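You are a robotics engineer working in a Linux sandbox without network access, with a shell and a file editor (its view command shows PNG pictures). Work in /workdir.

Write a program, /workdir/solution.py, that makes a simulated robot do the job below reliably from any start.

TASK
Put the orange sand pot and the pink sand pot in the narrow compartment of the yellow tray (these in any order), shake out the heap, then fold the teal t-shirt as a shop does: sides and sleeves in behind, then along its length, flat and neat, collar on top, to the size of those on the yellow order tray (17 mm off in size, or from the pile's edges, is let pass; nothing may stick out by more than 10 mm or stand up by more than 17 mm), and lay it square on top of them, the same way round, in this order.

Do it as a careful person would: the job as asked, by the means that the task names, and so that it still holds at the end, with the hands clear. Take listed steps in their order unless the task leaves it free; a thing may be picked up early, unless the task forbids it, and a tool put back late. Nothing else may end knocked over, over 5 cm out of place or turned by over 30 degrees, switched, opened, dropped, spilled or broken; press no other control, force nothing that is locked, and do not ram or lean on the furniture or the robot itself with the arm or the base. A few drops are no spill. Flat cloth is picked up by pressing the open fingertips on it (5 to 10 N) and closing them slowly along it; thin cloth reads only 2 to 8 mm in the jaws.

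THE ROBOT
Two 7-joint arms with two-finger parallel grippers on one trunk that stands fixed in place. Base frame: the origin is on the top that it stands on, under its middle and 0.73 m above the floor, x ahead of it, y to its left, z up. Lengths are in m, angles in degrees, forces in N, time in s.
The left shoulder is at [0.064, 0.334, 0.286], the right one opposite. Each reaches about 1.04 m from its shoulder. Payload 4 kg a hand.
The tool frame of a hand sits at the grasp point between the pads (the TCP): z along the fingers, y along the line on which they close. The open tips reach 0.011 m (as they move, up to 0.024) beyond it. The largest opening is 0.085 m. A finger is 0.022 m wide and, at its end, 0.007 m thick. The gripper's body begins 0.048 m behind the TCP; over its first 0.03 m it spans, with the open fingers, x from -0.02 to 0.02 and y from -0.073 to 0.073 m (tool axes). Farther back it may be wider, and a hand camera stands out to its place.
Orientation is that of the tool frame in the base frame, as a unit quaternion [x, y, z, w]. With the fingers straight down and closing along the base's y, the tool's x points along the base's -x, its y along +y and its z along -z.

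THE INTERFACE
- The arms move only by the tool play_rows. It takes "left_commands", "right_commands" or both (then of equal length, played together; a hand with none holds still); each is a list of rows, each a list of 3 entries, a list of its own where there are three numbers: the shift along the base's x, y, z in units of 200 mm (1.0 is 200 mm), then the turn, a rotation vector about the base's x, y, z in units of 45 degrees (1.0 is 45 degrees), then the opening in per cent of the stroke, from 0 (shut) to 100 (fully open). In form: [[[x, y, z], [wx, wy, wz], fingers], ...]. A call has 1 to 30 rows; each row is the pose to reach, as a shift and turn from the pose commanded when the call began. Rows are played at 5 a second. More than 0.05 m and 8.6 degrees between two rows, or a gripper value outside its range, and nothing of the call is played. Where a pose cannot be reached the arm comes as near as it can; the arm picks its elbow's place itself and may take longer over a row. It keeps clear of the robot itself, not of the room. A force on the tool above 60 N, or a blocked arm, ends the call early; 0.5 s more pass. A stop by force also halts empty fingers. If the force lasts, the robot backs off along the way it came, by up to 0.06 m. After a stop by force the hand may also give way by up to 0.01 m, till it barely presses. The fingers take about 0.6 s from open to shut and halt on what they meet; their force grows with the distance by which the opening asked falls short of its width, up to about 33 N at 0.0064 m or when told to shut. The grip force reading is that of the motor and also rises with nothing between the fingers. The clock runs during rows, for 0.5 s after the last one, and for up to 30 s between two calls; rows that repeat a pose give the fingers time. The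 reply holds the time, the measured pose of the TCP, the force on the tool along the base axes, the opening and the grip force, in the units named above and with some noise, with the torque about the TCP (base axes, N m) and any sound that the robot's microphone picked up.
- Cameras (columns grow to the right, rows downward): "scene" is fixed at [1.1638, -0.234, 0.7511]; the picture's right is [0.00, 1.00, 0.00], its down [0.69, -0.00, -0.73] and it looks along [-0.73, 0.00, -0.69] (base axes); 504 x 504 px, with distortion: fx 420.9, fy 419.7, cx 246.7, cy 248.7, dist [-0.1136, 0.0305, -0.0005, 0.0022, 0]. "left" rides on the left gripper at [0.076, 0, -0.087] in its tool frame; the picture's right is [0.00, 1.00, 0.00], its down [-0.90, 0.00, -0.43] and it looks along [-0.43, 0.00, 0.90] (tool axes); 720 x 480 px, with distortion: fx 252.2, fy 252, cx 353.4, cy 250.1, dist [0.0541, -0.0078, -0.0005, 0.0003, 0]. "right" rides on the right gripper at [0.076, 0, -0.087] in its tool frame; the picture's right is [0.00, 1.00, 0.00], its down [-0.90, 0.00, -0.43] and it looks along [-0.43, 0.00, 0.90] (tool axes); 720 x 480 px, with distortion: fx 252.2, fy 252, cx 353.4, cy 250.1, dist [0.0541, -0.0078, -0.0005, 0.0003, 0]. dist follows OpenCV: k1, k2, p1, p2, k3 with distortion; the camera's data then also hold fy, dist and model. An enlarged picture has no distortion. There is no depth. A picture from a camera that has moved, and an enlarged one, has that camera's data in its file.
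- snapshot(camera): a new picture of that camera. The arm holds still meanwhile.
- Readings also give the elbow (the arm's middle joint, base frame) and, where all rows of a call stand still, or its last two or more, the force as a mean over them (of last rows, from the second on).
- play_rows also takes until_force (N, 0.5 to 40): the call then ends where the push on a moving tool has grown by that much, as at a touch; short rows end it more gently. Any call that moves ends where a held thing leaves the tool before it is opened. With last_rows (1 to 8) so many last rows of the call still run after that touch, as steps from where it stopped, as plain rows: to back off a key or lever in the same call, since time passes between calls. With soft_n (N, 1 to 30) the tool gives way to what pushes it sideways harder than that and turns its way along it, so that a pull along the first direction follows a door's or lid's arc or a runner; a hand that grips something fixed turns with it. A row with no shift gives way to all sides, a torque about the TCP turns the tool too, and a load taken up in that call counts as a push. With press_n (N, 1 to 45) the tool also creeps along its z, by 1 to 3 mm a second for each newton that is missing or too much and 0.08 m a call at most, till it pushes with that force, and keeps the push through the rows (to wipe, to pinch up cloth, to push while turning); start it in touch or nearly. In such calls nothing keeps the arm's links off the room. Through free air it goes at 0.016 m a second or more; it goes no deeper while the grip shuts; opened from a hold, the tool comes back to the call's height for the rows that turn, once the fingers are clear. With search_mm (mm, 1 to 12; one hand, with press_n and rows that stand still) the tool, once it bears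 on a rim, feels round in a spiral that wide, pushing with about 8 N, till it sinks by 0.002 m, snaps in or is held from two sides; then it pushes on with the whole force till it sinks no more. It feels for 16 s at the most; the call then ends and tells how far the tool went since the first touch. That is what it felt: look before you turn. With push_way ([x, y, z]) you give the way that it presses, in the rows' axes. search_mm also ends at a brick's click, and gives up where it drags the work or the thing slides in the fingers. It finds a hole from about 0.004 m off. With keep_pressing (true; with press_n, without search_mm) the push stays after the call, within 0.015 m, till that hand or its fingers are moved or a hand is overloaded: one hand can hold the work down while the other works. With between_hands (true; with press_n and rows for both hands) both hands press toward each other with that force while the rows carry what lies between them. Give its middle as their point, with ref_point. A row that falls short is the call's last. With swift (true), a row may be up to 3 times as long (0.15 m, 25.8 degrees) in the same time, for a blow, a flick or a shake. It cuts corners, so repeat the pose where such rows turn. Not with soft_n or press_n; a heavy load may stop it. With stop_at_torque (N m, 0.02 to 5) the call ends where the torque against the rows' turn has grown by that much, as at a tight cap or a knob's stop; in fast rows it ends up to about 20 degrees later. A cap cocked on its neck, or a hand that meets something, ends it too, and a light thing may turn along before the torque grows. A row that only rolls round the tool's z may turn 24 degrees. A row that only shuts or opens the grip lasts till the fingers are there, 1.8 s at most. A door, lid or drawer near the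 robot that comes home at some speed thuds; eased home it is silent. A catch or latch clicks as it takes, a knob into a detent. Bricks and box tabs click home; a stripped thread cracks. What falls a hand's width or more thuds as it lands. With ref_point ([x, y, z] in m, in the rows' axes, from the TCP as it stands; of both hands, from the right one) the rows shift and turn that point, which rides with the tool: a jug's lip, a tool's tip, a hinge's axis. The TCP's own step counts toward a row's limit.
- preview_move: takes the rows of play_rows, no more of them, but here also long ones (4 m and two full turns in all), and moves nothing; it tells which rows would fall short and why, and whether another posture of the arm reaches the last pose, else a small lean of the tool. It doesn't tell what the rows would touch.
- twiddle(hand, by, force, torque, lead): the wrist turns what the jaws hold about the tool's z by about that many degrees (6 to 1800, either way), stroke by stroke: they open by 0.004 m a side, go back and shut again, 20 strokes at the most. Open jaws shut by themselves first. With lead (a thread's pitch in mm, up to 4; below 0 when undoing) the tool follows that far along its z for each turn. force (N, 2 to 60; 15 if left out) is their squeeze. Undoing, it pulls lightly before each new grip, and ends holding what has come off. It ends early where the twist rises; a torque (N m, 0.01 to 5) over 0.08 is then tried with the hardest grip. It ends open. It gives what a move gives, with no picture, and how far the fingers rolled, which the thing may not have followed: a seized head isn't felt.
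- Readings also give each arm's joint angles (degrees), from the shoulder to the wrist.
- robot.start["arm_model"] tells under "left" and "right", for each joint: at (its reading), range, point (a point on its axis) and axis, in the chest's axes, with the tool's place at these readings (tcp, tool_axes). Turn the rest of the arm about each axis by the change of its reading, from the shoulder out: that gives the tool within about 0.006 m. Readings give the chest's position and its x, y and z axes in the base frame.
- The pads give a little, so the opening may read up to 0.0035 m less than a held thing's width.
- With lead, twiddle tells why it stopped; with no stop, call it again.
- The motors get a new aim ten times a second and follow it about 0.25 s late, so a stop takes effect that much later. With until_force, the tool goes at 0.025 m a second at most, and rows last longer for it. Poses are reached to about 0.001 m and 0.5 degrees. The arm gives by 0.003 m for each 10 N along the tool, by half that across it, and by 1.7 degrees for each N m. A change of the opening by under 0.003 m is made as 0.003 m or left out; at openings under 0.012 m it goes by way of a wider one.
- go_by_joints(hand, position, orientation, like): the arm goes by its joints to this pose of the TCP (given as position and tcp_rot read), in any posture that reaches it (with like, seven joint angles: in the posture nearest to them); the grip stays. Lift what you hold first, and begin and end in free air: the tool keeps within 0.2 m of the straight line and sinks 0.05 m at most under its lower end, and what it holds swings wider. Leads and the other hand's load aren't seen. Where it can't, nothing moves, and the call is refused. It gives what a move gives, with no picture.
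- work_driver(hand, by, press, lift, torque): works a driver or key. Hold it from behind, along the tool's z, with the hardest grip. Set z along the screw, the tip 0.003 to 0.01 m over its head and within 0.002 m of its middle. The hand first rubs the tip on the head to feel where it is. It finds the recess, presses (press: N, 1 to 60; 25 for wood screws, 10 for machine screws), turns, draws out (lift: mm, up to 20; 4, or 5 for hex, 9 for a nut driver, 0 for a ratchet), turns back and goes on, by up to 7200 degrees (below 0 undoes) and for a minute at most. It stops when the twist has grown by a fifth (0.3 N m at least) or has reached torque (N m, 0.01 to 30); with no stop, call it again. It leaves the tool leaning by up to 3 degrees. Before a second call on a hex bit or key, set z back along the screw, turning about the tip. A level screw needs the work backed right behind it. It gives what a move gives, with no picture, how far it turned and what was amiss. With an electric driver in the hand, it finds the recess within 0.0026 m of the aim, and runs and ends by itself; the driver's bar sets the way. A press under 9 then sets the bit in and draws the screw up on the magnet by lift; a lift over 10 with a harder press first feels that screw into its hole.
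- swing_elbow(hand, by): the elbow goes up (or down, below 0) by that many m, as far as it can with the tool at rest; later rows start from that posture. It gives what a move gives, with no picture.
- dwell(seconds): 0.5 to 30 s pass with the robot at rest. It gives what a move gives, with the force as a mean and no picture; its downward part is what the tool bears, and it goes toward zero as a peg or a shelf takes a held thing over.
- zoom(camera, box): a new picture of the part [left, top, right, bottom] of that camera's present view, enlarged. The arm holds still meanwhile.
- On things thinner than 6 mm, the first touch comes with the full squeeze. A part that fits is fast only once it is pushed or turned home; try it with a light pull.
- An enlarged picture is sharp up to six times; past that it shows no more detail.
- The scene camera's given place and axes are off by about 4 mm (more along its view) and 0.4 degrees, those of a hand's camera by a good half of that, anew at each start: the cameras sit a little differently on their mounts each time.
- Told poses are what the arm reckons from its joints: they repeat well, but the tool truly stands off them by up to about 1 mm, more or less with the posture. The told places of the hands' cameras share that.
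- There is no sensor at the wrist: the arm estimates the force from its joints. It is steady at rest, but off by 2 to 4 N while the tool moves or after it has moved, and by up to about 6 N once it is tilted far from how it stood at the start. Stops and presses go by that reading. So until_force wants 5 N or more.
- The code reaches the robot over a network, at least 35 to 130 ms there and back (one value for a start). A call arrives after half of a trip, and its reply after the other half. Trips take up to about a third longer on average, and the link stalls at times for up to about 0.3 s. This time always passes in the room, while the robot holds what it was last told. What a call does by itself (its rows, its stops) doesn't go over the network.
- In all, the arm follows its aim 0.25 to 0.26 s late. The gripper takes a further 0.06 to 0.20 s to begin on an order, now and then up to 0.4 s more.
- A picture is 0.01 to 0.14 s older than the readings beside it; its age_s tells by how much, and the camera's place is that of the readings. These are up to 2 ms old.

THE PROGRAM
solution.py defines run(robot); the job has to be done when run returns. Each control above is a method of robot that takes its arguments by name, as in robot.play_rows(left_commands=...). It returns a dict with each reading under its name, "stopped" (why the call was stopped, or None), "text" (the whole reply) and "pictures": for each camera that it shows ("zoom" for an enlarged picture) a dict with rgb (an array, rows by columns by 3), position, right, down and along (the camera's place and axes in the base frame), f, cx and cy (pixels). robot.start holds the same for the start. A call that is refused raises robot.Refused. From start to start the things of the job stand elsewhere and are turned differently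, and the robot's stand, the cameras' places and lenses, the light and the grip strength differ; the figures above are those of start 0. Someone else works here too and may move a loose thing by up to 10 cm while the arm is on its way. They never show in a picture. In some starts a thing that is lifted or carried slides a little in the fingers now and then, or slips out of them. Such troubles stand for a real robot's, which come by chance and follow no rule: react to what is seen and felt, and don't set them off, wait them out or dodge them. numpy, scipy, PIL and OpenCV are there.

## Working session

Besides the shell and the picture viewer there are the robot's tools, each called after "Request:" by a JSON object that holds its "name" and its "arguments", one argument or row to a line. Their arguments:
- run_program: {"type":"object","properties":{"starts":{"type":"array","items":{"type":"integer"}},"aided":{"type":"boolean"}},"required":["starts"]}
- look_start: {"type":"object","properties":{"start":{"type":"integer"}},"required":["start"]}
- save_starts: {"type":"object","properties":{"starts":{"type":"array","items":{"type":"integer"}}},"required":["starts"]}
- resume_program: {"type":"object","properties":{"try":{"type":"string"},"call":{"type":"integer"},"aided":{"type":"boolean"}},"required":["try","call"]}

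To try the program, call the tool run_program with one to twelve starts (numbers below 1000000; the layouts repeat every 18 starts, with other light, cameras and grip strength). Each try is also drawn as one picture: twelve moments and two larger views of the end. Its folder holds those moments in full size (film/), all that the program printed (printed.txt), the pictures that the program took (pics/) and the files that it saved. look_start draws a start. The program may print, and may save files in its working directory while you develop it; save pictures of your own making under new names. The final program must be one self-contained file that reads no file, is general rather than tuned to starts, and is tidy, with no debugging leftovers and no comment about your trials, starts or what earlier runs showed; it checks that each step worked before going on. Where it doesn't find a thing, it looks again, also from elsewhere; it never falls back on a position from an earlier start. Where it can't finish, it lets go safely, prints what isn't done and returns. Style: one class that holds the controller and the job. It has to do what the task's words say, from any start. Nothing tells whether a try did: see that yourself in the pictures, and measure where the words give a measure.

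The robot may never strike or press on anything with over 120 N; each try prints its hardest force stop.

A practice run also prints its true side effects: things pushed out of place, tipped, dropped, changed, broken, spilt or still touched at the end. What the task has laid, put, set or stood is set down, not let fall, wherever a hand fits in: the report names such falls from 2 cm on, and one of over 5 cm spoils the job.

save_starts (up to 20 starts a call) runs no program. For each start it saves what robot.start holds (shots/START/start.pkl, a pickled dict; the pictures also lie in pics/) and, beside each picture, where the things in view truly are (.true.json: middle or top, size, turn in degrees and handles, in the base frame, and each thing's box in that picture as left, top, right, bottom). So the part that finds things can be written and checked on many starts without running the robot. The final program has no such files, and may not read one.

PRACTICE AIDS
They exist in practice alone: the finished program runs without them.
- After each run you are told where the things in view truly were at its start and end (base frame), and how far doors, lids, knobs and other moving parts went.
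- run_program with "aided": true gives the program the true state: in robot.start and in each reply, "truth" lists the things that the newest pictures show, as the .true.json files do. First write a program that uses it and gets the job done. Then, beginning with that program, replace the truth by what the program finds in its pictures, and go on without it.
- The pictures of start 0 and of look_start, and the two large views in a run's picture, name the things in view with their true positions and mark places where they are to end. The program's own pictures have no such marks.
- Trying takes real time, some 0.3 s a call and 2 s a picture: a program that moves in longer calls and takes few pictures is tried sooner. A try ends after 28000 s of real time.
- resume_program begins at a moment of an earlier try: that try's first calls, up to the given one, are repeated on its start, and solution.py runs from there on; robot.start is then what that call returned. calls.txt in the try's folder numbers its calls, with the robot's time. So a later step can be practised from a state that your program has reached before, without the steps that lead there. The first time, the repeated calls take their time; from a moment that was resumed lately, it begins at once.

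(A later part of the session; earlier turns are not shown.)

```bash
cd /workdir/dev; cat fold3.py; cat devx.py; cat real.py dry.py
```

```text
    # ---------------------------------------------------------------- folding

    def fold_sides(self, shirt, fit):
        """Hang the shirt from one side's fold line, and lay it down to and fro, collar to the left.

        The far side goes down first, the middle on top of it, and the near side trails under.
        """
        down, half = np.exp(1j * fit[2]), self.pile.size.imag / 2
        line = self.unfolded(fit, LENGTH / 2 + 1j * (half - 0.012))
        ends = line + down * (self.extent(shirt.points, line, down) + [0.024, -0.02] + 1j * np.array([0.012, 0.008]))
        yaw = degrees(1j * down) % 180 + 90
        self.pinch({hand: dict(at=at, yaw=yaw, inward=side * down) for (hand, side), at in zip(SIDE.items(), ends)})
        axis = 1j * (abs(ends[0] - ends[1]) + 0.008)
        edge = STRIP_TOP - 0.045j - axis / 2 + half
        self.carry(*self.swing(edge, axis, 0.36, {hand: yaw + degrees(-1j / down) for hand in SIDE}), rest=1)
        self.state('hung')

        def path(hand):
            width = 2 * half - self.V['narrow'][hand == 'right']
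            turn = edge + SIDE[hand] * axis / 2 - RIDGE - width
            back = [(0, width, 0), (width - 0.065, 0.05, -10), (width - 0.012, 0.035, -20)]
            if self.V['taut']:
                back = [(on, z + 0.005, -20 * on / width) for on, z in self.laying_curve(width)[:-1]]
            return [dict(at=turn + on, z=z, lean=lean) for on, z, lean in (
                (0.12, 0.33, 0), (0.01, 0.25, 0), (-0.06, width + self.V['dip'], 0), *back, (width, 0.01, -20))]
        self.carry(*[dict(zip(SIDE, leg)) for leg in zip(*map(path, SIDE))], step=0.035)
        self.state('sides')
        self.release(*SIDE)

    def see_strip(self, hand, at):
        """The shirt with its sides in: the middle of its collar end, the way down, its length and widths."""
        strip = self.see_shirt(hand, at, 0.012)
        top, down = strip.points.mean(), -1j
        for _ in range(3):
            along = ((strip.points - top) / down).real
            top, length = top + down * (along.min() - CELL / 2), np.ptp(along) + CELL
            depths = np.arange(0.045, length - 0.02, 0.01)
            edges = np.array([self.extent(strip.points, top + depth * down, 1j * down) for depth in depths])
            slope, offset = np.polyfit(depths, edges.mean(1), 1)
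            top, down = top + 1j * down * offset, down * unit(1 + 1j * slope)
        strip.top, strip.down, strip.length, strip.widths = top, down, length, np.ptp(edges, axis=1)
        self.note_strip(strip)
        return strip

    def pinch_across(self, strip, depth, inset, opening, far='left', apart=12):
        """Pinch both long edges at a depth below the collar. Gives a function that makes legs from there."""
        across, line = 1j * strip.down, strip.top + depth * strip.down
        ends = line + across * (self.extent(strip.points, line, across) + [inset, -inset])
        leans = {far: -apart * across, OTHER[far]: apart * across}
        self.pinch({far: dict(at=ends[1], yaw=degrees(across) + 180, inward=-across, lean=leans[far]),
                    OTHER[far]: dict(at=ends[0], yaw=degrees(across) + 180 + 180 * SIDE[far], inward=across, lean=leans[OTHER[far]])},
                   0.004, opening)
        self.middle, self.axis = middle, axis = ends.mean(), SIDE[far] * (ends[1] - ends[0] + 0.004 * across)
        return lambda on, z, tilt=0: self.pair(middle + on * strip.down, axis, z, lean={hand: leans[hand] - tilt * strip.down for hand in SIDE})

    def turn_hem_under(self, strip, depth, opening):
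        """Turn the last few centimetres under, so that the sides never hang free and spring open."""
        leg = self.pinch_across(strip, strip.length - depth, self.V['in1'], opening)
        free = depth - opening / 100 * STROKE / 2
        self.carry(leg(-0.02, free + 0.02), leg(-0.005, 0.8 * free, 8), leg(free - 0.01, 0.026, 20), leg(free + 0.005, 0.012, 20), step=self.V['step1'])
        self.state('hem under')
        self.release(*SIDE)

    def fold_length(self, strip, whole):
        """Lift the fold line over the tucked hem, and lay both halves down together."""
        depth = self.pile.size.real + 0.008
        leg = self.pinch_across(strip, depth, self.V['in2'], PINCH)
        hem, free, high = 2 * strip.length - whole - depth, whole - depth - RIDGE, self.V['high']
        curve = [(hem + on + self.V['drag'], z) for on, z in self.laying_curve(free)]
        start = np.interp(-high, [-z for on, z in curve], [on for on, z in curve])
        self.carry(leg(0.012, 0.055), leg(0.045, 0.8 * high), leg(hem + 0.04, high), leg(max(start, hem + 0.05), high), step=0.035)
        self.side_view(self.middle + 0.1 * strip.down, 0.06, 0.18)
        self.carry(*[leg(on, z) for on, z in curve if 0.03 < z < high], leg(hem + free + self.V['drag'] - 0.005, 0.034),
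                   leg(hem + free + self.V['drag'] + 0.005, 0.016), step=0.035)
        self.state('folded')
        self.release(*SIDE)

    def end_to_pile(self, pack):
        """Carry the pack by its open end, and lay it on the pile from its fold on."""
        depth, ridge = 0.058, self.V['carry'] / 100 * STROKE / 2
        self.pinch_across(pack, depth, 0.03, self.V['carry'], 'right', 10)
        middle, axis = self.middle, self.axis
        length = pack.length - depth - ridge
        self.carry(self.pair(middle + 0.02 * pack.down, axis, self.pile.top + length + 0.03, lean={'left': 12 - 12j, 'right': -9}), step=0.04)
        self.side_view(middle, 0.13, 0.18)
        turn = -self.pile.collar / pack.down
        end = self.pile.at + (middle - pack.top - pack.down * pack.length / 2) * turn - self.pile.collar * ridge
        self.lay(end, self.pile.collar, axis * turn, length, slip=0.012, clear=0.015, level=self.pile.top + 0.005,
                 yaw={'left': degrees(self.pile.collar) - 90, 'right': degrees(self.pile.collar) + 90},
                 lean={'left': 24 - 20j, 'right': 0})

    def side_to_pile(self, pack, side):
        """Take the pack by a long side, and draw it onto the pile."""
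        across, opening = 1j * pack.down, self.V['carry']
        ridge, spots = opening / 100 * STROKE / 2, {}
        for hand, depth in (('left', self.V['depth']), ('right', pack.length - 0.028)):
            line = pack.top + depth * pack.down
            edge = line + across * self.extent(pack.points, line, across)[int(side > 0)]
            spots[hand] = dict(at=edge - side * across * (ridge + self.V['margin']), inward=-side * across,
                               yaw=degrees(across) + 180 + 90 * SIDE[hand], lean=self.V['tilt'] * across)
        self.pinch(spots, 0.008, opening)
        self.state('pack held')
        middle, axis = (spots['left']['at'] + spots['right']['at']) / 2, spots['left']['at'] - spots['right']['at']
        turn, way = -self.pile.collar / pack.down, -1j * self.pile.collar
        end = self.pile.at + (middle - pack.top - pack.down * pack.length / 2) * turn - side * way * ridge
        yaws = {hand: spot['yaw'] + degrees(turn) for hand, spot in spots.items()}
        top = self.pile.top
        if side > 0:
            self.carry(self.pair(middle + 0.02 * across, axis, 0.05, lean=dict.fromkeys(SIDE, self.V['tilt'] * across)),
                       self.pair(end - 0.17 * way, axis * turn, top + self.V['over'], yaw=yaws, lean=dict.fromkeys(SIDE, self.V['tilt'] * way)), step=0.03)
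            self.side_view(end - 0.22 * way, 0.05, 0.18)
            self.carry(*[self.pair(end - back * way, axis * turn, top + z, lean=dict.fromkeys(SIDE, self.V['tilt'] * way))
                         for back, z in ((0.04, self.V['over']), (0, 0.016))], step=0.03)
        else:
            length = np.median(pack.widths) - 2 * ridge - self.V['margin']
            self.carry(self.pair(middle + 0.04 * across, axis, top + length + 0.03), step=0.04)
            self.side_view(middle, 0.13, 0.18)
            touch = end + way * (length + 0.012)
            self.carry(self.pair(touch + 0.02 * way, axis * turn, top + length + 0.025, yaw=yaws), rest=2)
            self.carry(*[self.pair(touch - way * (on + 0.012 * min(1, 3 * on / length)), axis * turn, top + 0.008 + z) for on, z in self.laying_curve(length)],
                       self.pair(end, axis * turn, top + 0.016), step=0.035)
        self.state('on pile')
        self.side_view(self.pile.at, 0.06, 0.17)
        poses = {hand: self.pose(hand) for hand in SIDE}
        tilts = {hand: np.radians((p[3] / way).real) for hand, p in poses.items()}
        self.move({hand: dict(at=p[0] + side * way * ridge * np.cos(tilts[hand]), z=p[1] + max(0, side * ridge * np.sin(tilts[hand])) + 0.003,
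                              lean=p[3], grip=opening) for hand, p in poses.items()}, step=0.01)
        self.withdraw(*SIDE)

    def fold(self, shirt, fit):
        self.fold_sides(shirt, fit)
        strip = self.see_strip('left', STRIP_TOP - 0.22j)
        self.side_view(strip.top + strip.down * 0.22, 0.01, 0.24)
        whole, depth, opening = strip.length, self.V['d1'], self.V['g1']
        for attempt in range(2):
            self.turn_hem_under(strip, depth + 0.01 * attempt, opening)
            strip = self.see_strip('left', STRIP_TOP - 0.25j)
            if strip.length < whole - 0.04:
                break
        self.fold_length(strip, whole)
        self.see_tray()
        pack = self.see_strip('right', STRIP_TOP - 0.47j)
        self.side_view(pack.top + pack.down * 0.11, 0.02, 0.16)
        if self.V['side']:
            self.side_to_pile(pack, self.V['side'])
        else:
            self.end_to_pile(pack)


import time, json
class Dev(Job):
    def __init__(self, robot):
        super().__init__(robot)
        self.t0 = time.time(); self.file = open('log.txt', 'w'); self.n = 0; self.cam = 'right'
        self.truth = robot.start.get('truth')
    def log(self, *a):
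        print(f'[{self.now["t"]:.1f} {time.time()-self.t0:.0f}s]', *a, file=self.file, flush=True)
    def say(self, *a):
        self.log(*a); print(*a, flush=True)
    def fmt(self, h):
        p = self.pose(h)
        return f"{h[0]} ({p[0].real:.3f},{p[0].imag:.3f},{p[1].real:.4f}) yaw {p[2].real:.0f} lean ({p[3].real:.0f},{p[3].imag:.0f}) gap {self.now[h+'_finger_gap']} F {self.now[h+'_wrist_force']} q {[round(a) for a in self.now[h+'_joint angles']]} el {np.round(self.now[h+'_elbow'],2).tolist()}"
    def state(self, tag):
        for h in SIDE: self.log(' ', tag, self.fmt(h))
    def move(self, *legs, **kw):
        ok = super().move(*legs, **kw)
        hands = [h for h in SIDE if any(h in l for l in legs)]
        if not ok and 'press_n' not in kw or self.now['stopped']:
            self.log('!! SHORT', self.now['stopped'], {h: {k: np.round(v, 3) for k, v in legs[-1].get(h, {}).items()} for h in hands}, self.now['text'][:300].replace('\n', ' '))
        for h in hands: self.log('    ', 'press' if 'press_n' in kw else 'move', self.fmt(h))
        return ok
    def thing(self, name):
        for x in self.truth or []:
            if x['name'] == name: return x
    def picture(self, hand):
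        self.cam = hand
        real = self.robot
        class Spy:
            start = real.start
            def zoom(s, **k):
                r = real.zoom(**k); self.truth = r.get('truth'); return r
        self.robot = Spy()
        try: p = super().picture(hand)
        finally: self.robot = real
        t = self.thing('teal t-shirt')
        if t: self.log('truth', {k: t[k] for k in ('own_corners', 'neck', 'lies_open', 'top_z')}, t['centre'][2])
        return p
    def save(self, tag, view, crop=True):
        self.n += 1
        im = np.clip(view, 0, 255).astype(np.uint8)
        if crop: im = im[45:345, 70:450]
        im = np.ascontiguousarray(im[:, :, ::-1]); cv2.putText(im, tag, (3, 14), 0, 0.45, (255, 255, 255), 1)
        cv2.imwrite(f'v{self.n:02d}.png', im)
    def colour(self, view):
        return view * self.wood.get(self.cam, 1)
    def note(self, shirt, score, fit):
        t = self.thing('teal t-shirt') or {}
        self.log('fit', round(score, 3), np.round(fit, 3).tolist(), 'face', shirt.printed is not None)
        im = np.ascontiguousarray(self.colour(shirt.view))
        if score > 0.7: cv2.drawContours(im, cv2.findContours(self.silhouette(fit, MAP_SHAPE, CELL), 0, 1)[0], -1, (255, 0, 0), 1)
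        self.save(f"{score:.2f} open {t.get('lies_open')} top {t.get('top_z')}", im)
    def note_strip(self, s):
        t = self.thing('teal t-shirt') or {}
        self.log('strip', np.round(s.top, 3), round(degrees(s.down), 1), 'len', round(s.length, 3), 'widths', np.round(s.widths[::3], 3).tolist())
        self.save(f"L {s.length:.3f} W {s.widths.min():.3f}-{s.widths.max():.3f} top {t.get('top_z')}", self.colour(s.view))
    def tip_spot(self, shirt, tip):
        spot = super().tip_spot(shirt, tip)
        im = np.ascontiguousarray(self.colour(shirt.view)); cv2.circle(im, tuple(cells(spot['at']).astype(int).tolist()), 4, (255, 0, 0), -1)
        self.save('tip', im)
        return spot
    def pinch(self, spots, *a):
        self.log('pinch', {h: np.round(s['at'], 3).item() for h, s in spots.items()}, a)
        super().pinch(spots, *a)
    def hang_and_lay(self, shirt, fit, edge):
        self.log('pass', edge)
        return super().hang_and_lay(shirt, fit, edge)
    def lay(self, end, way, axis, length, **k):
        super().lay(end, way, axis, length, **k)
    def side_view(self, at, z, r):
        p = self.robot.start['pictures']['scene']
        d = np.array([at.real, at.imag, z]) - p['position']; k = d @ p['along']
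        u = p['cx'] + p['f'] * (d @ p['right']) / k; v = p['cy'] + p['f'] * (d @ p['down']) / k; r = p['f'] * r / k
        try: self.robot.zoom(camera='scene', box=[int(max(0, u - r)), int(max(0, v - r)), int(min(504, u + r)), int(min(504, v + r))])
        except self.robot.Refused: pass
    def final(self, tag):
        self.look('right', self.pile.at - 0.06j, 0.30, 12)
        p = self.look('right', self.pile.at + 0.03j, 0.30, 12)
        t = self.thing('teal t-shirt') or {}
        self.log(tag, t)
        im = np.ascontiguousarray(self.colour(self.top_view(p, 0.06)))
        c = np.array([1 + 1j, 1 - 1j, -1 - 1j, -1 + 1j]); z = self.pile.size / 2
        cv2.polylines(im, [np.round(cells(self.pile.at + self.pile.collar * (c.real * z.real + 1j * c.imag * z.imag))).astype(np.int32)], True, (255, 0, 0))
        self.save(f"{tag} top {t.get('top_z')}", cv2.resize(im[300:450, 110:290], None, fx=2, fy=2), False)
        self.side_view(self.pile.at, 0.06, 0.17)
    def pat(self):
        legs = []
        for a in (-0.08, 0, 0.06):
            for b in (-0.065, 0.065):
                at = self.pile.at + self.pile.collar * complex(a, b)
                legs += [{'right': dict(at=at, z=0.11, yaw=degrees(self.pile.collar) + 90, grip=0)}, {'right': dict(z=0.06)}, {'right': dict(z=0.11)}]
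        self.move(*legs)
    def true_pile(self):
        N = [t for t in self.robot.start['truth'] if t['name'].startswith('narrow')][0]
        v = 1j * np.exp(1j * np.radians(N['yaw']))
        self.pile = SimpleNamespace(at=complex(*N['top'][:2]) + 0.178 * v, collar=v, size=0.229 + 0.189j, top=0.046)
        self.tray = SimpleNamespace(near=0.564, at=self.pile.at - 0.04j)

class Dry(Dev):
    def holds(self, *hands): return all(self.grip[h] < 1 for h in hands)
    def move(self, *legs, **kw):
        kw.pop('press_n', None)
        legs = [{h: (dict(w, z=max(np.real(w['z']), self.floor)) if isinstance(w, dict) and 'z' in w else w) for h, w in l.items()} for l in legs]
        return super().move(*legs, **kw)
    def fake(self, mask, printed=0j):
        mask = (mask > 0).astype(np.uint8)
        view = np.full(MAP_SHAPE + (3,), 100, np.float32); view[mask > 0] = (50, 120, 118)
        return SimpleNamespace(view=view, mask=mask, seen=np.ones_like(mask), points=places(cv2.findNonZero(mask)), printed=np.array([printed]))
    def see_shirt(self, hand='right', at=0.36 + 0j, z=0):
        self.look(hand, at)
        return self.queue.pop(0)
    def see_tray(self): self.look('right', self.tray.at - 0.05, 0.40, 10)
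    def side_view(self, *a): pass
    def script(self, k):
        Z = lambda: np.zeros(MAP_SHAPE, np.uint8)
        h = np.array([.35 - .11j, .31 - .08j, .28 - .12j, .24 - .08j, .15 - .13j, .16 - .23j, .28 - .24j, .3 - .16j])
        heap = self.fake(self.paint(Z(), h if k % 2 else 0.487 - 0.322j - h, 1))
        bundle = lambda s: self.fake(self.paint(Z(), np.array([.37 + .27j * s, .43, .39 - .22j * s, .33 - .1j * s]), 1))
        ss = self.fake(self.silhouette([.335, 0, 0 , np.pi, 0, .25, 0], MAP_SHAPE, CELL))
        P = False
        if P: ss.printed = None
        flat = lambda P, y=0: self.fake(self.silhouette([.335, y, np.pi if P else 0], MAP_SHAPE, CELL), 0.4 if P else 0.28)
        box = lambda a, b: self.fake(self.paint(Z(), np.array([.297 + 1j * a, .483 + 1j * a, .483 + 1j * b, .297 + 1j * b]), 1))
        self.queue = [heap, bundle(1), ss, flat(P, -0.035), box(.365, -.072), box(.285, -.08), box(-.01, -.235)]

def variant(me):
    i = ORDER.index(me) if me in ORDER else me % 12
    in1, d1, g1, step1 = [(0.04, 0.085, 55, 0.04), (0.03, 0.085, 55, 0.04), (0.045, 0.095, 45, 0.04), (0.04, 0.085, 55, 0.02)][i % 4]
    high, drag = [(0.125, 0.01), (0.14, 0.015), (0.155, 0.015)][i % 3]
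    side = [1, 1, 1, -1, 1, 0, 1, 1, -1, 1, 0, 1][i]
    carry, margin, tilt = [(60, 0.006, 0), (70, -0.004, 0), (60, 0.006, 15), (60, 0.006, 0), (50, 0.004, 0), (58, 0, 0),
                           (80, -0.01, 10), (70, 0.004, 10), (70, -0.004, 0), (60, -0.004, 15), (70, 0, 0), (70, 0.004, 0)][i]
    return dict(rounds=7, open=0.019, narrow=(0.03, 0.044), taut=i // 2 % 3 > 0, dip=[0.01, 0.01, -0.012][i // 2 % 3], in1=in1, d1=d1, g1=g1, step1=step1,
                in2=[0.02, 0.035][i // 3 % 2], high=high, drag=drag, side=side, carry=carry, margin=margin, tilt=tilt, depth=0.058, over=[0.035, 0.055][i % 2])
ORDER = [0, 1, 4, 5, 6, 11, 14, 16, 2, 3, 7, 8]

def run(robot):
    import traceback
    s = Dev(robot)
    me = IDS[tuple(s.thing('orange sand pot')['centre'][:2])]
    s.V = variant(me); s.log(me, s.V)
    try:
        s.ready('right', 180); s.ready('left', 90)
        s.put_pots(); s.log('POTS DONE', s.tray, s.pile)
        shirt, fit = s.spread(); s.log('SPREAD DONE')
        s.fold(shirt, fit); s.log('PILE DONE')
        s.final('laid'); s.pat(); s.final('patted')
    except Exception:
        s.say(traceback.format_exc()[-300:])
    s.say('done')

def run(robot, floor=0.125):
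    s = Dry(robot); s.floor = floor
    me = IDS[tuple(s.thing('orange sand pot')['centre'][:2])]
    s.V = variant(me); s.log(me, s.V)
    s.true_pile(); s.script(me)
    s.ready('right',180); s.ready('left',90)
    shirt, fit = s.spread()
    s.fold(shirt, fit)
    s.say('done')
```

```bash
cd /workdir/dev; sed -n 255,315p main.py; cat tray.py; cat sm.py vm.py sv2.py hv.py hm.py; ls /workdir /workdir/tries 2>/dev/null | head -50
```

```text
    def teal(view):
        red, green, blue = cv2.split(view)
        return ((green > 1.42 * red) & (blue < 1.7 * green) & (green > 20)).astype(np.uint8)

    @staticmethod
    def largest(mask):
        """The largest patch of a mask, with its holes filled."""
        contours = cv2.findContours(mask, cv2.RETR_EXTERNAL, cv2.CHAIN_APPROX_NONE)[0]
        patch = np.zeros_like(mask)
        return cv2.drawContours(patch, [max(contours, key=cv2.contourArea)], -1, 1, -1) if contours else patch

    @staticmethod
    def paint(canvas, polygon, value, cell=CELL):
        return cv2.fillPoly(canvas, [np.round(cells(polygon, cell) * 16).astype(np.int32)], value, shift=4)

    @staticmethod
    def unfolded(fit, points):
        """Table places of points on the shirt. A fit is [x, y, turn] + [fold's normal, its offset, x, y near it]."""
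        return complex(fit[0], fit[1]) + (points - LENGTH / 2) * np.exp(1j * fit[2])

    @staticmethod
    def past_fold(fit, points):
        return ((points - complex(fit[5], fit[6])) / np.exp(1j * fit[3])).real - fit[4]

    def mirrored(self, fit, points):
        return points - 2 * np.exp(1j * fit[3]) * self.past_fold(fit, points)

    def silhouette(self, fit, shape, cell):
        """The fitted shirt as a map: 1 where it has only a sleeve, 3 where it has its body."""
        canvas = np.zeros(shape, np.uint8)
        for outline, value in ((OUTLINE, 1), (BODY, 3)):
            flat = self.unfolded(fit, outline)
            self.paint(canvas, flat, value, cell)
            if len(fit) > 3:
                self.paint(canvas, self.mirrored(fit, flat), value, cell)
        if len(fit) > 3:
            beyond = complex(fit[5], fit[6]) + np.exp(1j * fit[3]) * (fit[4] + np.array([-1j, 1j, 1 + 1j, 1 - 1j]))
            self.paint(canvas, beyond, 0, cell)
        return canvas

    def best_fit(self, shirt, seeds, count):
        """Refine the most promising seeds. Gives the best (overlap, fit); a hidden sleeve costs little."""
        cloth = shirt.mask[::2, ::2].copy()
        bare = 2 * (shirt.seen[::2, ::2] & (1 - cloth))
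        area = cv2.countNonZero(cloth)

        def overlap(fit):
            drawn = self.silhouette(fit, cloth.shape, 2 * CELL)
            both, total, missing = (cv2.countNonZero(m) for m in (drawn & cloth, drawn, drawn & bare))
            return both / (area + missing + 0.3 * (total - both - missing))

        def refine(fit):
            fit, best = np.array(fit), overlap(fit)
            axes = np.eye(len(fit))[:5] * np.array([1, 1, 5, 5, 1, 0, 0])[:len(fit)]
            ways = list(axes) + [a + sign * b for i, a in enumerate(axes) for b in axes[:i] for sign in (1, -1)]
            for step in (0.012, 0.005, 0.002):
                before = 0
                while best > before:
                    before = best
                    for way in ways:
                        for trial in (fit + step * way, fit - step * way):

    # ---------------------------------------------------------------- tray and pots

    @staticmethod
    def blueness(view):
        return np.where(view.sum(-1) > 10, view[..., 2] / (view[..., 0] + 1), 1)

    @staticmethod
    def box(points, way):
        """Middle and size of the box round some points, along a way and across it."""
        local = points / way
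        low, high = (complex(f(local.real), f(local.imag)) for f in (np.min, np.max))
        return (low + high) / 2 * way, high - low + CELL * (0.5 + 0.5j)

    def tray_in(self, picture):
        """The tray and the pile on it, if a picture shows all of both."""
        view = self.top_view(picture, TRAY_RIM)
        tray = self.largest((self.blueness(view) < 0.72).astype(np.uint8))
        top = self.teal(self.top_view(picture, PILE_EDGE)) & cv2.dilate(tray, disc(3))
        pile = self.largest(top)
        if pile.sum() * CELL ** 2 < 0.02 or (cv2.dilate(tray, disc(1)) & (view.sum(-1) <= 10)).any():
            return None
        corners = places(cv2.boxPoints(cv2.minAreaRect(cv2.findNonZero(tray))))
        way = unit(max(corners[1:3] - corners[:2], key=abs))
        middle, size = self.box(places(cv2.findNonZero(tray)), way)
        at, extent = self.box(places(cv2.findNonZero(pile)), way)
        way *= np.sign(((at - middle) / way).real)
        printed = places(cv2.findNonZero(pile & (1 - top))).mean()
        return (SimpleNamespace(at=middle, way=way, size=size, near=corners.real.min(),
                                narrow=middle - way * (size.real / 2 - NARROW_FROM_END)),
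                SimpleNamespace(at=at, size=extent, top=PILE_TOP, collar=way * np.sign(((at - printed) / way).real)))

    def lids_in(self, picture):
        """Where a picture shows the white lids of upright pots."""
        view = self.top_view(picture, POT)
        blue = self.blueness(view)
        white = cv2.morphologyEx(((blue > 1.22) & (blue < 1.85)).astype(np.uint8), cv2.MORPH_OPEN, disc(3))
        lids = []
        for contour in cv2.findContours(white, cv2.RETR_LIST, cv2.CHAIN_APPROX_NONE)[0]:
            middle, radius = cv2.minEnclosingCircle(contour)
            if 0.85 < 2 * radius * CELL / POT < 1.25 and cv2.contourArea(contour) > 0.8 * np.pi * radius ** 2:
                lids.append(places(contour).mean())
        return lids

    def see_tray(self):
        """Find the tray and the pile, looking again from elsewhere if need be. Gives the picture."""
        for at in (self.tray.at - 0.05 if self.tray else 0.69 - 0.16j, 0.6 - 0.2j, 0.72 - 0.02j, 0.55 + 0.1j):
            picture = self.look('right', at, 0.40, 10)
            found = self.tray_in(picture)
            if found:
                self.tray, self.pile = found
                return picture
        raise Failed('the yellow tray with its pile is nowhere to be seen')

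    def stowed(self, lid):
        local = (lid - self.tray.narrow) / self.tray.way
        return abs(local.real) < NARROW_FROM_END - 0.02 and abs(local.imag) < self.tray.size.imag / 2 - 0.015

    def put_pots(self):
        for attempt in range(7):
            lids = self.lids_in(self.see_tray())
            stowed = [lid for lid in lids if self.stowed(lid)]
            if len(stowed) == 2:
                return
            loose = [lid for lid in lids if not self.stowed(lid)]
            for at in (0.48 - 0.2j, 0.45 + 0.1j):
                loose = loose or [lid for lid in self.lids_in(self.look('right', at)) if not self.stowed(lid)]
            if not loose:
                raise Failed('a sand pot is nowhere to be seen')
            inward = 1j * self.tray.way * np.sign((1j * self.tray.way).real)
            mouth = self.tray.narrow - inward * (self.tray.size.imag / 2 + POT)
            slot = self.tray.narrow + inward * 0.045 * (-1 if any(((lid - self.tray.narrow) / inward).real > 0 for lid in stowed) else 1)
            if self.take_pot(min(loose, key=lambda lid: abs(lid - mouth)), inward):
                self.set_pot(mouth, slot, inward)
        raise Failed('the sand pots are not both in the narrow compartment')

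    def take_pot(self, at, closing):
        yaw = degrees(closing) + 90
        for attempt in range(3):
            self.move({'right': dict(at=at, z=0.12, yaw=yaw, grip=100)}, rest=1)
            lids = sorted(self.lids_in(self.picture('right')), key=lambda lid: abs(lid - at))
            if not lids or self.stowed(lids[0]):
                return False
            moved, at = abs(lids[0] - at), lids[0]
            if moved < 0.012:
                break
        if any(abs(lid - at) < 0.11 and abs(((lid - at) / closing).imag) < 0.04 for lid in lids[1:]):
            yaw += 90
        self.move({'right': dict(at=at, z=POT + 0.015, yaw=yaw, grip=90)})
        if self.move({'right': dict(at=at, z=0.011)}, until_force=15):
            self.move({'right': dict(grip=0)})
            if abs(self.now['right_finger_gap'] - POT) < 0.006:
                return True
        self.move({'right': dict(grip=90)})
        self.move({'right': dict(z=0.12)})
        return False

    def set_pot(self, mouth, slot, along):
        """Carry the pot just clear of the rim into the compartment, and set it down."""
        grasp = self.pose('right')[1].real
        self.move({'right': dict(z=grasp + 0.006)}, {'right': dict(at=mouth, z=grasp + 0.008, yaw=degrees(along) + 90)},
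                  {'right': dict(z=grasp + TRAY_RIM + 0.009)}, step=0.03)
        if self.now['right_finger_gap'] > POT / 2:
            self.move({'right': dict(at=slot)}, step=0.03)
        if self.now['right_finger_gap'] > POT / 2:
            self.move({'right': dict(z=grasp + TRAY_FLOOR - 0.001)}, until_force=15)
        self.move({'right': dict(grip=72)})
        self.move({'right': dict(z=0.12)})
import sys,re,ast,glob,numpy as np
run=sys.argv[1]; keys=sys.argv[3].split(',') if len(sys.argv)>3 else []
for k in sys.argv[2].split(','):
    L=open(f'/workdir/runs/{run}_start{k}/log.txt').read().split('\n')
    V=eval(L[0][L[0].index('{'):])
    print('==',k,{a:V[a] for a in keys},''.join(l.split()[-1][0] for l in L if '] pass' in l),[l[:140] for l in L if 'SHORT' in l or 'slipped' in l][:2])
    t=None
    for l in L:
        if '] truth' in l:
            t=eval(l[l.index('{'):l.rindex('}')+1]); t['z']=l.split()[-1]
        if '] strip' in l:
            m=re.search(r'strip \((.*?)\) (\S+) len (\S+) widths (.*)',l); top=complex(m[1]); d=np.exp(1j*np.radians(float(m[2]))); w=eval(m[4])
            c=[((complex(*p[:2])-top)/d,p[2]) for p in t['own_corners']]
            print(f'   L {m[3]} W {min(w)}-{max(w)} top {t["top_z"]} mean {t["z"]} hem/sleeve',' '.join(f'({1e3*a.real:.0f},{1e3*a.imag:.0f},{1e3*z:.0f})' for a,z in c))
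import sys,glob,cv2,numpy as np
run=sys.argv[1]; ks=sys.argv[2].split(','); H=int(sys.argv[3]) if len(sys.argv)>3 else 200
skip=sys.argv[4] if len(sys.argv)>4 else ''
W=1900; rows=[]
for k in ks:
    fs=sorted(glob.glob(f'/workdir/runs/{run}_start{k}/v*.png'))
    if skip: fs=eval('fs['+skip+']')
    ims=[]
    for f in fs:
        im=cv2.imread(f); im=cv2.resize(im,(int(im.shape[1]*H/im.shape[0]),H),interpolation=cv2.INTER_AREA)
        cv2.putText(im,f'{k}:{f[-6:-4]}',(3,H-4),0,0.45,(0,255,255),1); ims.append(im)
    cur=[]
    for im in ims:
        if sum(i.shape[1] for i in cur)+im.shape[1]>W: rows.append(np.hstack(cur)); cur=[]
        cur.append(im)
    if cur: rows.append(np.hstack(cur))
W=max(r.shape[1] for r in rows)
cv2.imwrite('/tmp/m.png',np.vstack([np.pad(r,((0,2),(0,W-r.shape[1]),(0,0))) for r in rows]))
import sys,glob,cv2,json,numpy as np
run=sys.argv[1]; ks=sys.argv[2].split(','); H=int(sys.argv[3]); sl=sys.argv[4]; ims=[]
for k in ks:
    fs=[f for f in sorted(glob.glob(f'/workdir/runs/{run}_start{k}/pics/*_zoom.png')) if json.load(open(f[:-3]+'json'))['position'][2]>0.6]
    for f in eval('fs['+sl+']'):
        im=cv2.resize(cv2.imread(f),(H,H),interpolation=cv2.INTER_AREA)
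        cv2.putText(im,f'{k}:{f[-12:-9]}',(3,H-4),0,0.45,(0,255,255),1); ims.append(im)
n=1900//H
while len(ims)%n: ims.append(ims[0]*0)
cv2.imwrite('/tmp/m.png',np.vstack([np.hstack(ims[i:i+n]) for i in range(0,len(ims),n)]))
# hand-camera pictures of the fold stages as fine top views: python3 hv.py 013 0,1 slice x0 x1 y0 y1 res z cols
import sys,glob,cv2,json,numpy as np
run,ks,sl=sys.argv[1],sys.argv[2].split(','),sys.argv[3]; x0,x1,y0,y1,res,z=map(float,sys.argv[4:10]); n=int(sys.argv[10]); ims=[]
for k in ks:
    fs=[f for f in sorted(glob.glob(f'/workdir/runs/{run}_start{k}/pics/*_zoom.png')) if json.load(open(f[:-3]+'json'))['position'][2]<0.6]
    for f in [fs[i] for i in eval(sl)]:
        c=json.load(open(f[:-3]+'json')); x,y=np.meshgrid(np.arange(x0,x1,res),np.arange(y0,y1,res),indexing='ij')
        r=np.stack([x,y,0*x+z],-1)-c['position']; d=r@c['along']
        im=cv2.remap(cv2.imread(f),(c['cx']+c['f']*(r@c['right'])/d).astype('f'),(c['cy']+c['f']*(r@c['down'])/d).astype('f'),cv2.INTER_CUBIC)
        im=cv2.convertScaleAbs(im,alpha=190/np.percentile(im[...,2],80))
        cv2.putText(im,f'{k}:{f[-12:-9]}',(3,14),0,0.45,(0,0,255),1); ims.append(im)
while len(ims)%n: ims.append(ims[0]*0)
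cv2.imwrite('/tmp/m.png',np.vstack([np.hstack(ims[i:i+n]) for i in range(0,len(ims),n)]))
# stereo height maps of the final views: python3 hm.py 013 5,2 "[(-4,-3),(-2,-1)]" cols
import sys,glob,cv2,json,numpy as np,re
res=0.001
def view(f,X,z):
    c=json.load(open(f[:-3]+'json')); r=np.stack([X.real,X.imag,0*X.real+z],-1)-c['position']; d=r@c['along']
    return cv2.remap(cache.setdefault(f,cv2.imread(f).astype('f')),(c['cx']+c['f']*(r@c['right'])/d).astype('f'),(c['cy']+c['f']*(r@c['down'])/d).astype('f'),cv2.INTER_CUBIC)
cache={}
def heights(fs,X,zs):
    cost=[]
    for z in zs:
        vs=[]
        for f in fs:
            g=np.log(view(f,X,z).sum(-1).clip(1)+10); g=cv2.GaussianBlur(g,(0,0),1.0)-cv2.GaussianBlur(g,(0,0),4)
            vs.append(g/np.sqrt(cv2.GaussianBlur(g*g,(0,0),4)+1e-6))
        cost.append(cv2.GaussianBlur(np.var(vs,0).astype('f'),(0,0),5))
    cost=np.array(cost); return zs[cost.argmin(0)],cost.min(0)
if __name__=='__main__':
    run,ks,sl,n=sys.argv[1],sys.argv[2].split(','),sys.argv[3],int(sys.argv[4]); ims=[]
    for k in ks:
        D=f'/workdir/runs/{run}_start{k}'
        fs=[f for f in sorted(glob.glob(D+'/pics/*_zoom.png')) if json.load(open(f[:-3]+'json'))['position'][2]<0.6]
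        m=re.search(r'at=np.complex128\(([^)]*)\), size=[^,]*, top.*?collar=np.complex128\(([^)]*)\)',open(D+'/log.txt').read())
        at,c=complex(m[1]),complex(m[2])
        a,b=np.meshgrid(np.arange(-.13,.13,res),np.arange(-.15,.15,res),indexing='ij'); X=at+c*(b-1j*a)
        for g in eval(sl):
            G=[fs[i] for i in g]; Z,C=heights(G,X,np.arange(0.0,0.095,0.001))
            im=view(G[-1],X,0.06); im=cv2.convertScaleAbs(im,alpha=190/np.percentile(im[...,2],90))
            hm=cv2.applyColorMap(np.clip((Z-0.046)/0.04*255,0,255).astype('B'),cv2.COLORMAP_TURBO)
            for i in (im,hm): cv2.rectangle(i,(150-114,130-94),(150+114,130+94),(0,0,255),1)
            cv2.putText(im,f'{k} med {np.median(Z[50:210,50:250]):.3f}',(3,14),0,0.45,(0,0,255),1); ims.append(np.hstack([im,hm]))
    while len(ims)%n: ims.append(ims[0]*0)
    cv2.imwrite('/tmp/m.png',np.vstack([np.hstack(ims[i:i+n]) for i in range(0,len(ims),n)]))
/workdir:
dev
pics
runs
shots
solution.py
start0
tmp
```

```bash
cd /workdir/dev; python3 sm.py 013 0,1,4,5,6,11,14,16,2,3,7,8 taut,dip,in1,d1,in2,high,side,carry; python3 hm.py 013 5,2 "[(-4,-3),(-2,-1)]" 2; grep -h "patted\|laid" /workdir/runs/013_start5/log.txt | cut -c1-900
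```

```text
== 0 {'taut': False, 'dip': 0.01, 'in1': 0.04, 'd1': 0.085, 'in2': 0.02, 'high': 0.125, 'side': 1, 'carry': 60} hs []
   L 0.438 W 0.172-0.18 top 0.029 mean 0.008 hem/sleeve (436,-42,2) (433,37,2) (95,-8,11) (101,63,1)
   L 0.358 W 0.172-0.18 top 0.04 mean 0.011 hem/sleeve (294,-55,2) (299,31,1) (94,-10,11) (96,60,1)
   L 0.24 W 0.183-0.195 top 0.043 mean 0.017 hem/sleeve (96,-51,15) (103,55,12) (85,-7,16) (72,48,1)
== 1 {'taut': False, 'dip': 0.01, 'in1': 0.03, 'd1': 0.085, 'in2': 0.02, 'high': 0.14, 'side': 1, 'carry': 70} hs []
   L 0.439 W 0.176-0.192 top 0.028 mean 0.008 hem/sleeve (431,-54,2) (426,45,2) (85,-2,15) (95,56,1)
   L 0.358 W 0.176-0.19 top 0.034 mean 0.01 hem/sleeve (275,-59,3) (309,42,1) (87,-3,15) (95,55,1)
   L 0.243 W 0.192-0.2 top 0.035 mean 0.014 hem/sleeve (64,-56,6) (81,74,3) (87,-11,20) (72,36,2)
== 4 {'taut': True, 'dip': 0.01, 'in1': 0.045, 'd1': 0.095, 'in2': 0.02, 'high': 0.155, 'side': 1, 'carry': 60} hs []
   L 0.446 W 0.186-0.204 top 0.026 mean 0.008 hem/sleeve (436,-41,2) (424,59,2) (116,-6,7) (114,33,1)
   L 0.356 W 0.185-0.231 top 0.044 mean 0.01 hem/sleeve (300,-120,3) (278,74,10) (115,-8,7) (111,32,1)
   L 0.247 W 0.218-0.248 top 0.038 mean 0.012 hem/sleeve (71,-111,6) (98,86,16) (110,11,13) (84,-12,3)
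== 5 {'taut': True, 'dip': 0.01, 'in1': 0.04, 'd1': 0.085, 'in2': 0.035, 'high': 0.125, 'side': -1, 'carry': 60} hs []
   L 0.44 W 0.182-0.194 top 0.028 mean 0.008 hem/sleeve (433,-54,2) (422,63,2) (119,-20,10) (104,41,1)
   L 0.365 W 0.184-0.196 top 0.032 mean 0.01 hem/sleeve (295,-59,10) (279,56,15) (116,-21,10) (100,41,1)
   L 0.25 W 0.2-0.206 top 0.041 mean 0.014 hem/sleeve (88,-59,11) (105,64,25) (110,-15,16) (75,33,3)
== 6 {'taut': True, 'dip': -0.012, 'in1': 0.04, 'd1': 0.085, 'in2': 0.035, 'high': 0.14, 'side': 1, 'carry': 50} hs []
   L 0.45 W 0.182-0.192 top 0.027 mean 0.009 hem/sleeve (417,-14,2) (430,46,2) (115,-43,19) (114,26,1)
   L 0.399 W 0.18-0.192 top 0.036 mean 0.01 hem/sleeve (328,-33,2) (316,47,9) (116,-44,19) (114,26,1)
   L 0.241 W 0.202-0.214 top 0.043 mean 0.016 hem/sleeve (93,-31,23) (79,53,19) (98,-25,34) (93,0,12)
== 11 {'taut': True, 'dip': -0.012, 'in1': 0.03, 'd1': 0.085, 'in2': 0.035, 'high': 0.155, 'side': 0, 'carry': 58} hs []
   L 0.441 W 0.186-0.206 top 0.023 mean 0.007 hem/sleeve (433,-52,2) (428,52,2) (105,-20,13) (112,28,1)
   L 0.36 W 0.2-0.206 top 0.035 mean 0.009 hem/sleeve (294,-71,4) (287,43,4) (107,-20,12) (110,29,1)
   L 0.242 W 0.208-0.224 top 0.039 mean 0.014 hem/sleeve (77,-70,13) (85,58,11) (100,-1,22) (81,12,4)
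== 14 {'taut': False, 'dip': 0.01, 'in1': 0.045, 'd1': 0.095, 'in2': 0.02, 'high': 0.125, 'side': 1, 'carry': 80} hs []
   L 0.438 W 0.17-0.192 top 0.03 mean 0.008 hem/sleeve (432,-57,2) (436,46,2) (127,-54,7) (105,38,5)
   L 0.399 W 0.078-0.186 top 0.038 mean 0.01 hem/sleeve (293,-84,2) (394,43,1) (125,-53,7) (104,40,4)
   L 0.313 W 0.166-0.201 top 0.038 mean 0.012 hem/sleeve (270,-69,25) (247,40,1) (134,-53,7) (105,37,5)
   L 0.265 W 0.178-0.202 top 0.042 mean 0.014 hem/sleeve (248,-67,16) (136,36,7) (131,-42,8) (103,39,5)
== 16 {'taut': False, 'dip': 0.01, 'in1': 0.04, 'd1': 0.085, 'in2': 0.02, 'high': 0.14, 'side': 1, 'carry': 70} hsh []
   L 0.439 W 0.17-0.192 top 0.035 mean 0.009 hem/sleeve (428,-33,2) (413,57,2) (107,-12,14) (95,62,5)
   L 0.366 W 0.168-0.196 top 0.04 mean 0.011 hem/sleeve (287,-28,7) (312,70,6) (112,-14,14) (93,58,5)
   L 0.242 W 0.199-0.207 top 0.04 mean 0.014 hem/sleeve (79,-41,17) (94,68,16) (93,-20,24) (81,26,6)
== 2 {'taut': True, 'dip': 0.01, 'in1': 0.04, 'd1': 0.085, 'in2': 0.02, 'high': 0.155, 'side': -1, 'carry': 70} hs []
   L 0.438 W 0.182-0.202 top 0.026 mean 0.007 hem/sleeve (435,-43,2) (423,75,2) (102,-21,11) (106,54,1)
   L 0.369 W 0.184-0.192 top 0.045 mean 0.01 hem/sleeve (320,-44,3) (292,58,6) (105,-21,10) (107,54,1)
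   L 0.232 W 0.204-0.23 top 0.04 mean 0.014 hem/sleeve (47,-38,5) (70,94,5) (76,8,13) (78,26,5)
== 3 {'taut': True, 'dip': 0.01, 'in1': 0.03, 'd1': 0.085, 'in2': 0.035, 'high': 0.125, 'side': 1, 'carry': 60} h []
   L 0.44 W 0.178-0.2 top 0.028 mean 0.008 hem/sleeve (437,-53,2) (416,73,2) (102,-17,12) (117,44,8)
   L 0.371 W 0.178-0.202 top 0.04 mean 0.01 hem/sleeve (288,-66,2) (329,86,12) (102,-18,12) (117,43,8)
   L 0.241 W 0.196-0.217 top 0.043 mean 0.015 hem/sleeve (65,-54,5) (119,84,21) (86,-19,13) (105,31,21)
== 7 {'taut': True, 'dip': -0.012, 'in1': 0.045, 'd1': 0.095, 'in2': 0.035, 'high': 0.14, 'side': 0, 'carry': 70} hs []
   L 0.444 W 0.188-0.206 top 0.025 mean 0.007 hem/sleeve (433,-63,2) (425,61,2) (114,-28,15) (104,31,2)
   L 0.356 W 0.188-0.21 top 0.034 mean 0.009 hem/sleeve (279,-78,9) (277,58,7) (115,-27,15) (103,32,2)
   L 0.242 W 0.212-0.226 top 0.038 mean 0.013 hem/sleeve (65,-82,7) (79,67,10) (87,-11,20) (81,2,5)
== 8 {'taut': True, 'dip': -0.012, 'in1': 0.04, 'd1': 0.085, 'in2': 0.035, 'high': 0.155, 'side': 1, 'carry': 70} hshs []
   L 0.441 W 0.18-0.196 top 0.026 mean 0.008 hem/sleeve (436,-50,2) (427,57,2) (105,-23,6) (107,42,1)
   L 0.365 W 0.182-0.201 top 0.038 mean 0.01 hem/sleeve (286,-50,2) (315,49,1) (104,-24,6) (107,40,1)
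   L 0.234 W 0.203-0.219 top 0.048 mean 0.016 hem/sleeve (52,-52,7) (92,89,3) (81,2,6) (97,16,5)
[331.3 1745s] laid {'name': 'teal t-shirt', 'centre': [0.759, -0.133, 0.061], 'corners': [[0.862, -0.023, 0.048], [0.671, -0.005, 0.057], [0.667, -0.218, 0.074], [0.845, -0.236, 0.07]], 'top_z': 0.086, 'own_corners': [[0.71, -0.076, 0.057], [0.756, -0.125, 0.056], [0.779, -0.113, 0.054], [0.789, -0.058, 0.057]], 'lies_open': 0.31, 'neck': [0.766, -0.003, 0.047]}
[347.1 1808s] patted {'name': 'teal t-shirt', 'centre': [0.759, -0.134, 0.059], 'corners': [[0.862, -0.023, 0.046], [0.671, -0.005, 0.057], [0.665, -0.218, 0.069], [0.847, -0.236, 0.064]], 'top_z': 0.081, 'own_corners': [[0.711, -0.075, 0.056], [0.758, -0.125, 0.056], [0.778, -0.113, 0.053], [0.791, -0.059, 0.057]], 'lies_open': 0.32, 'neck': [0.767, -0.002, 0.047]}
```

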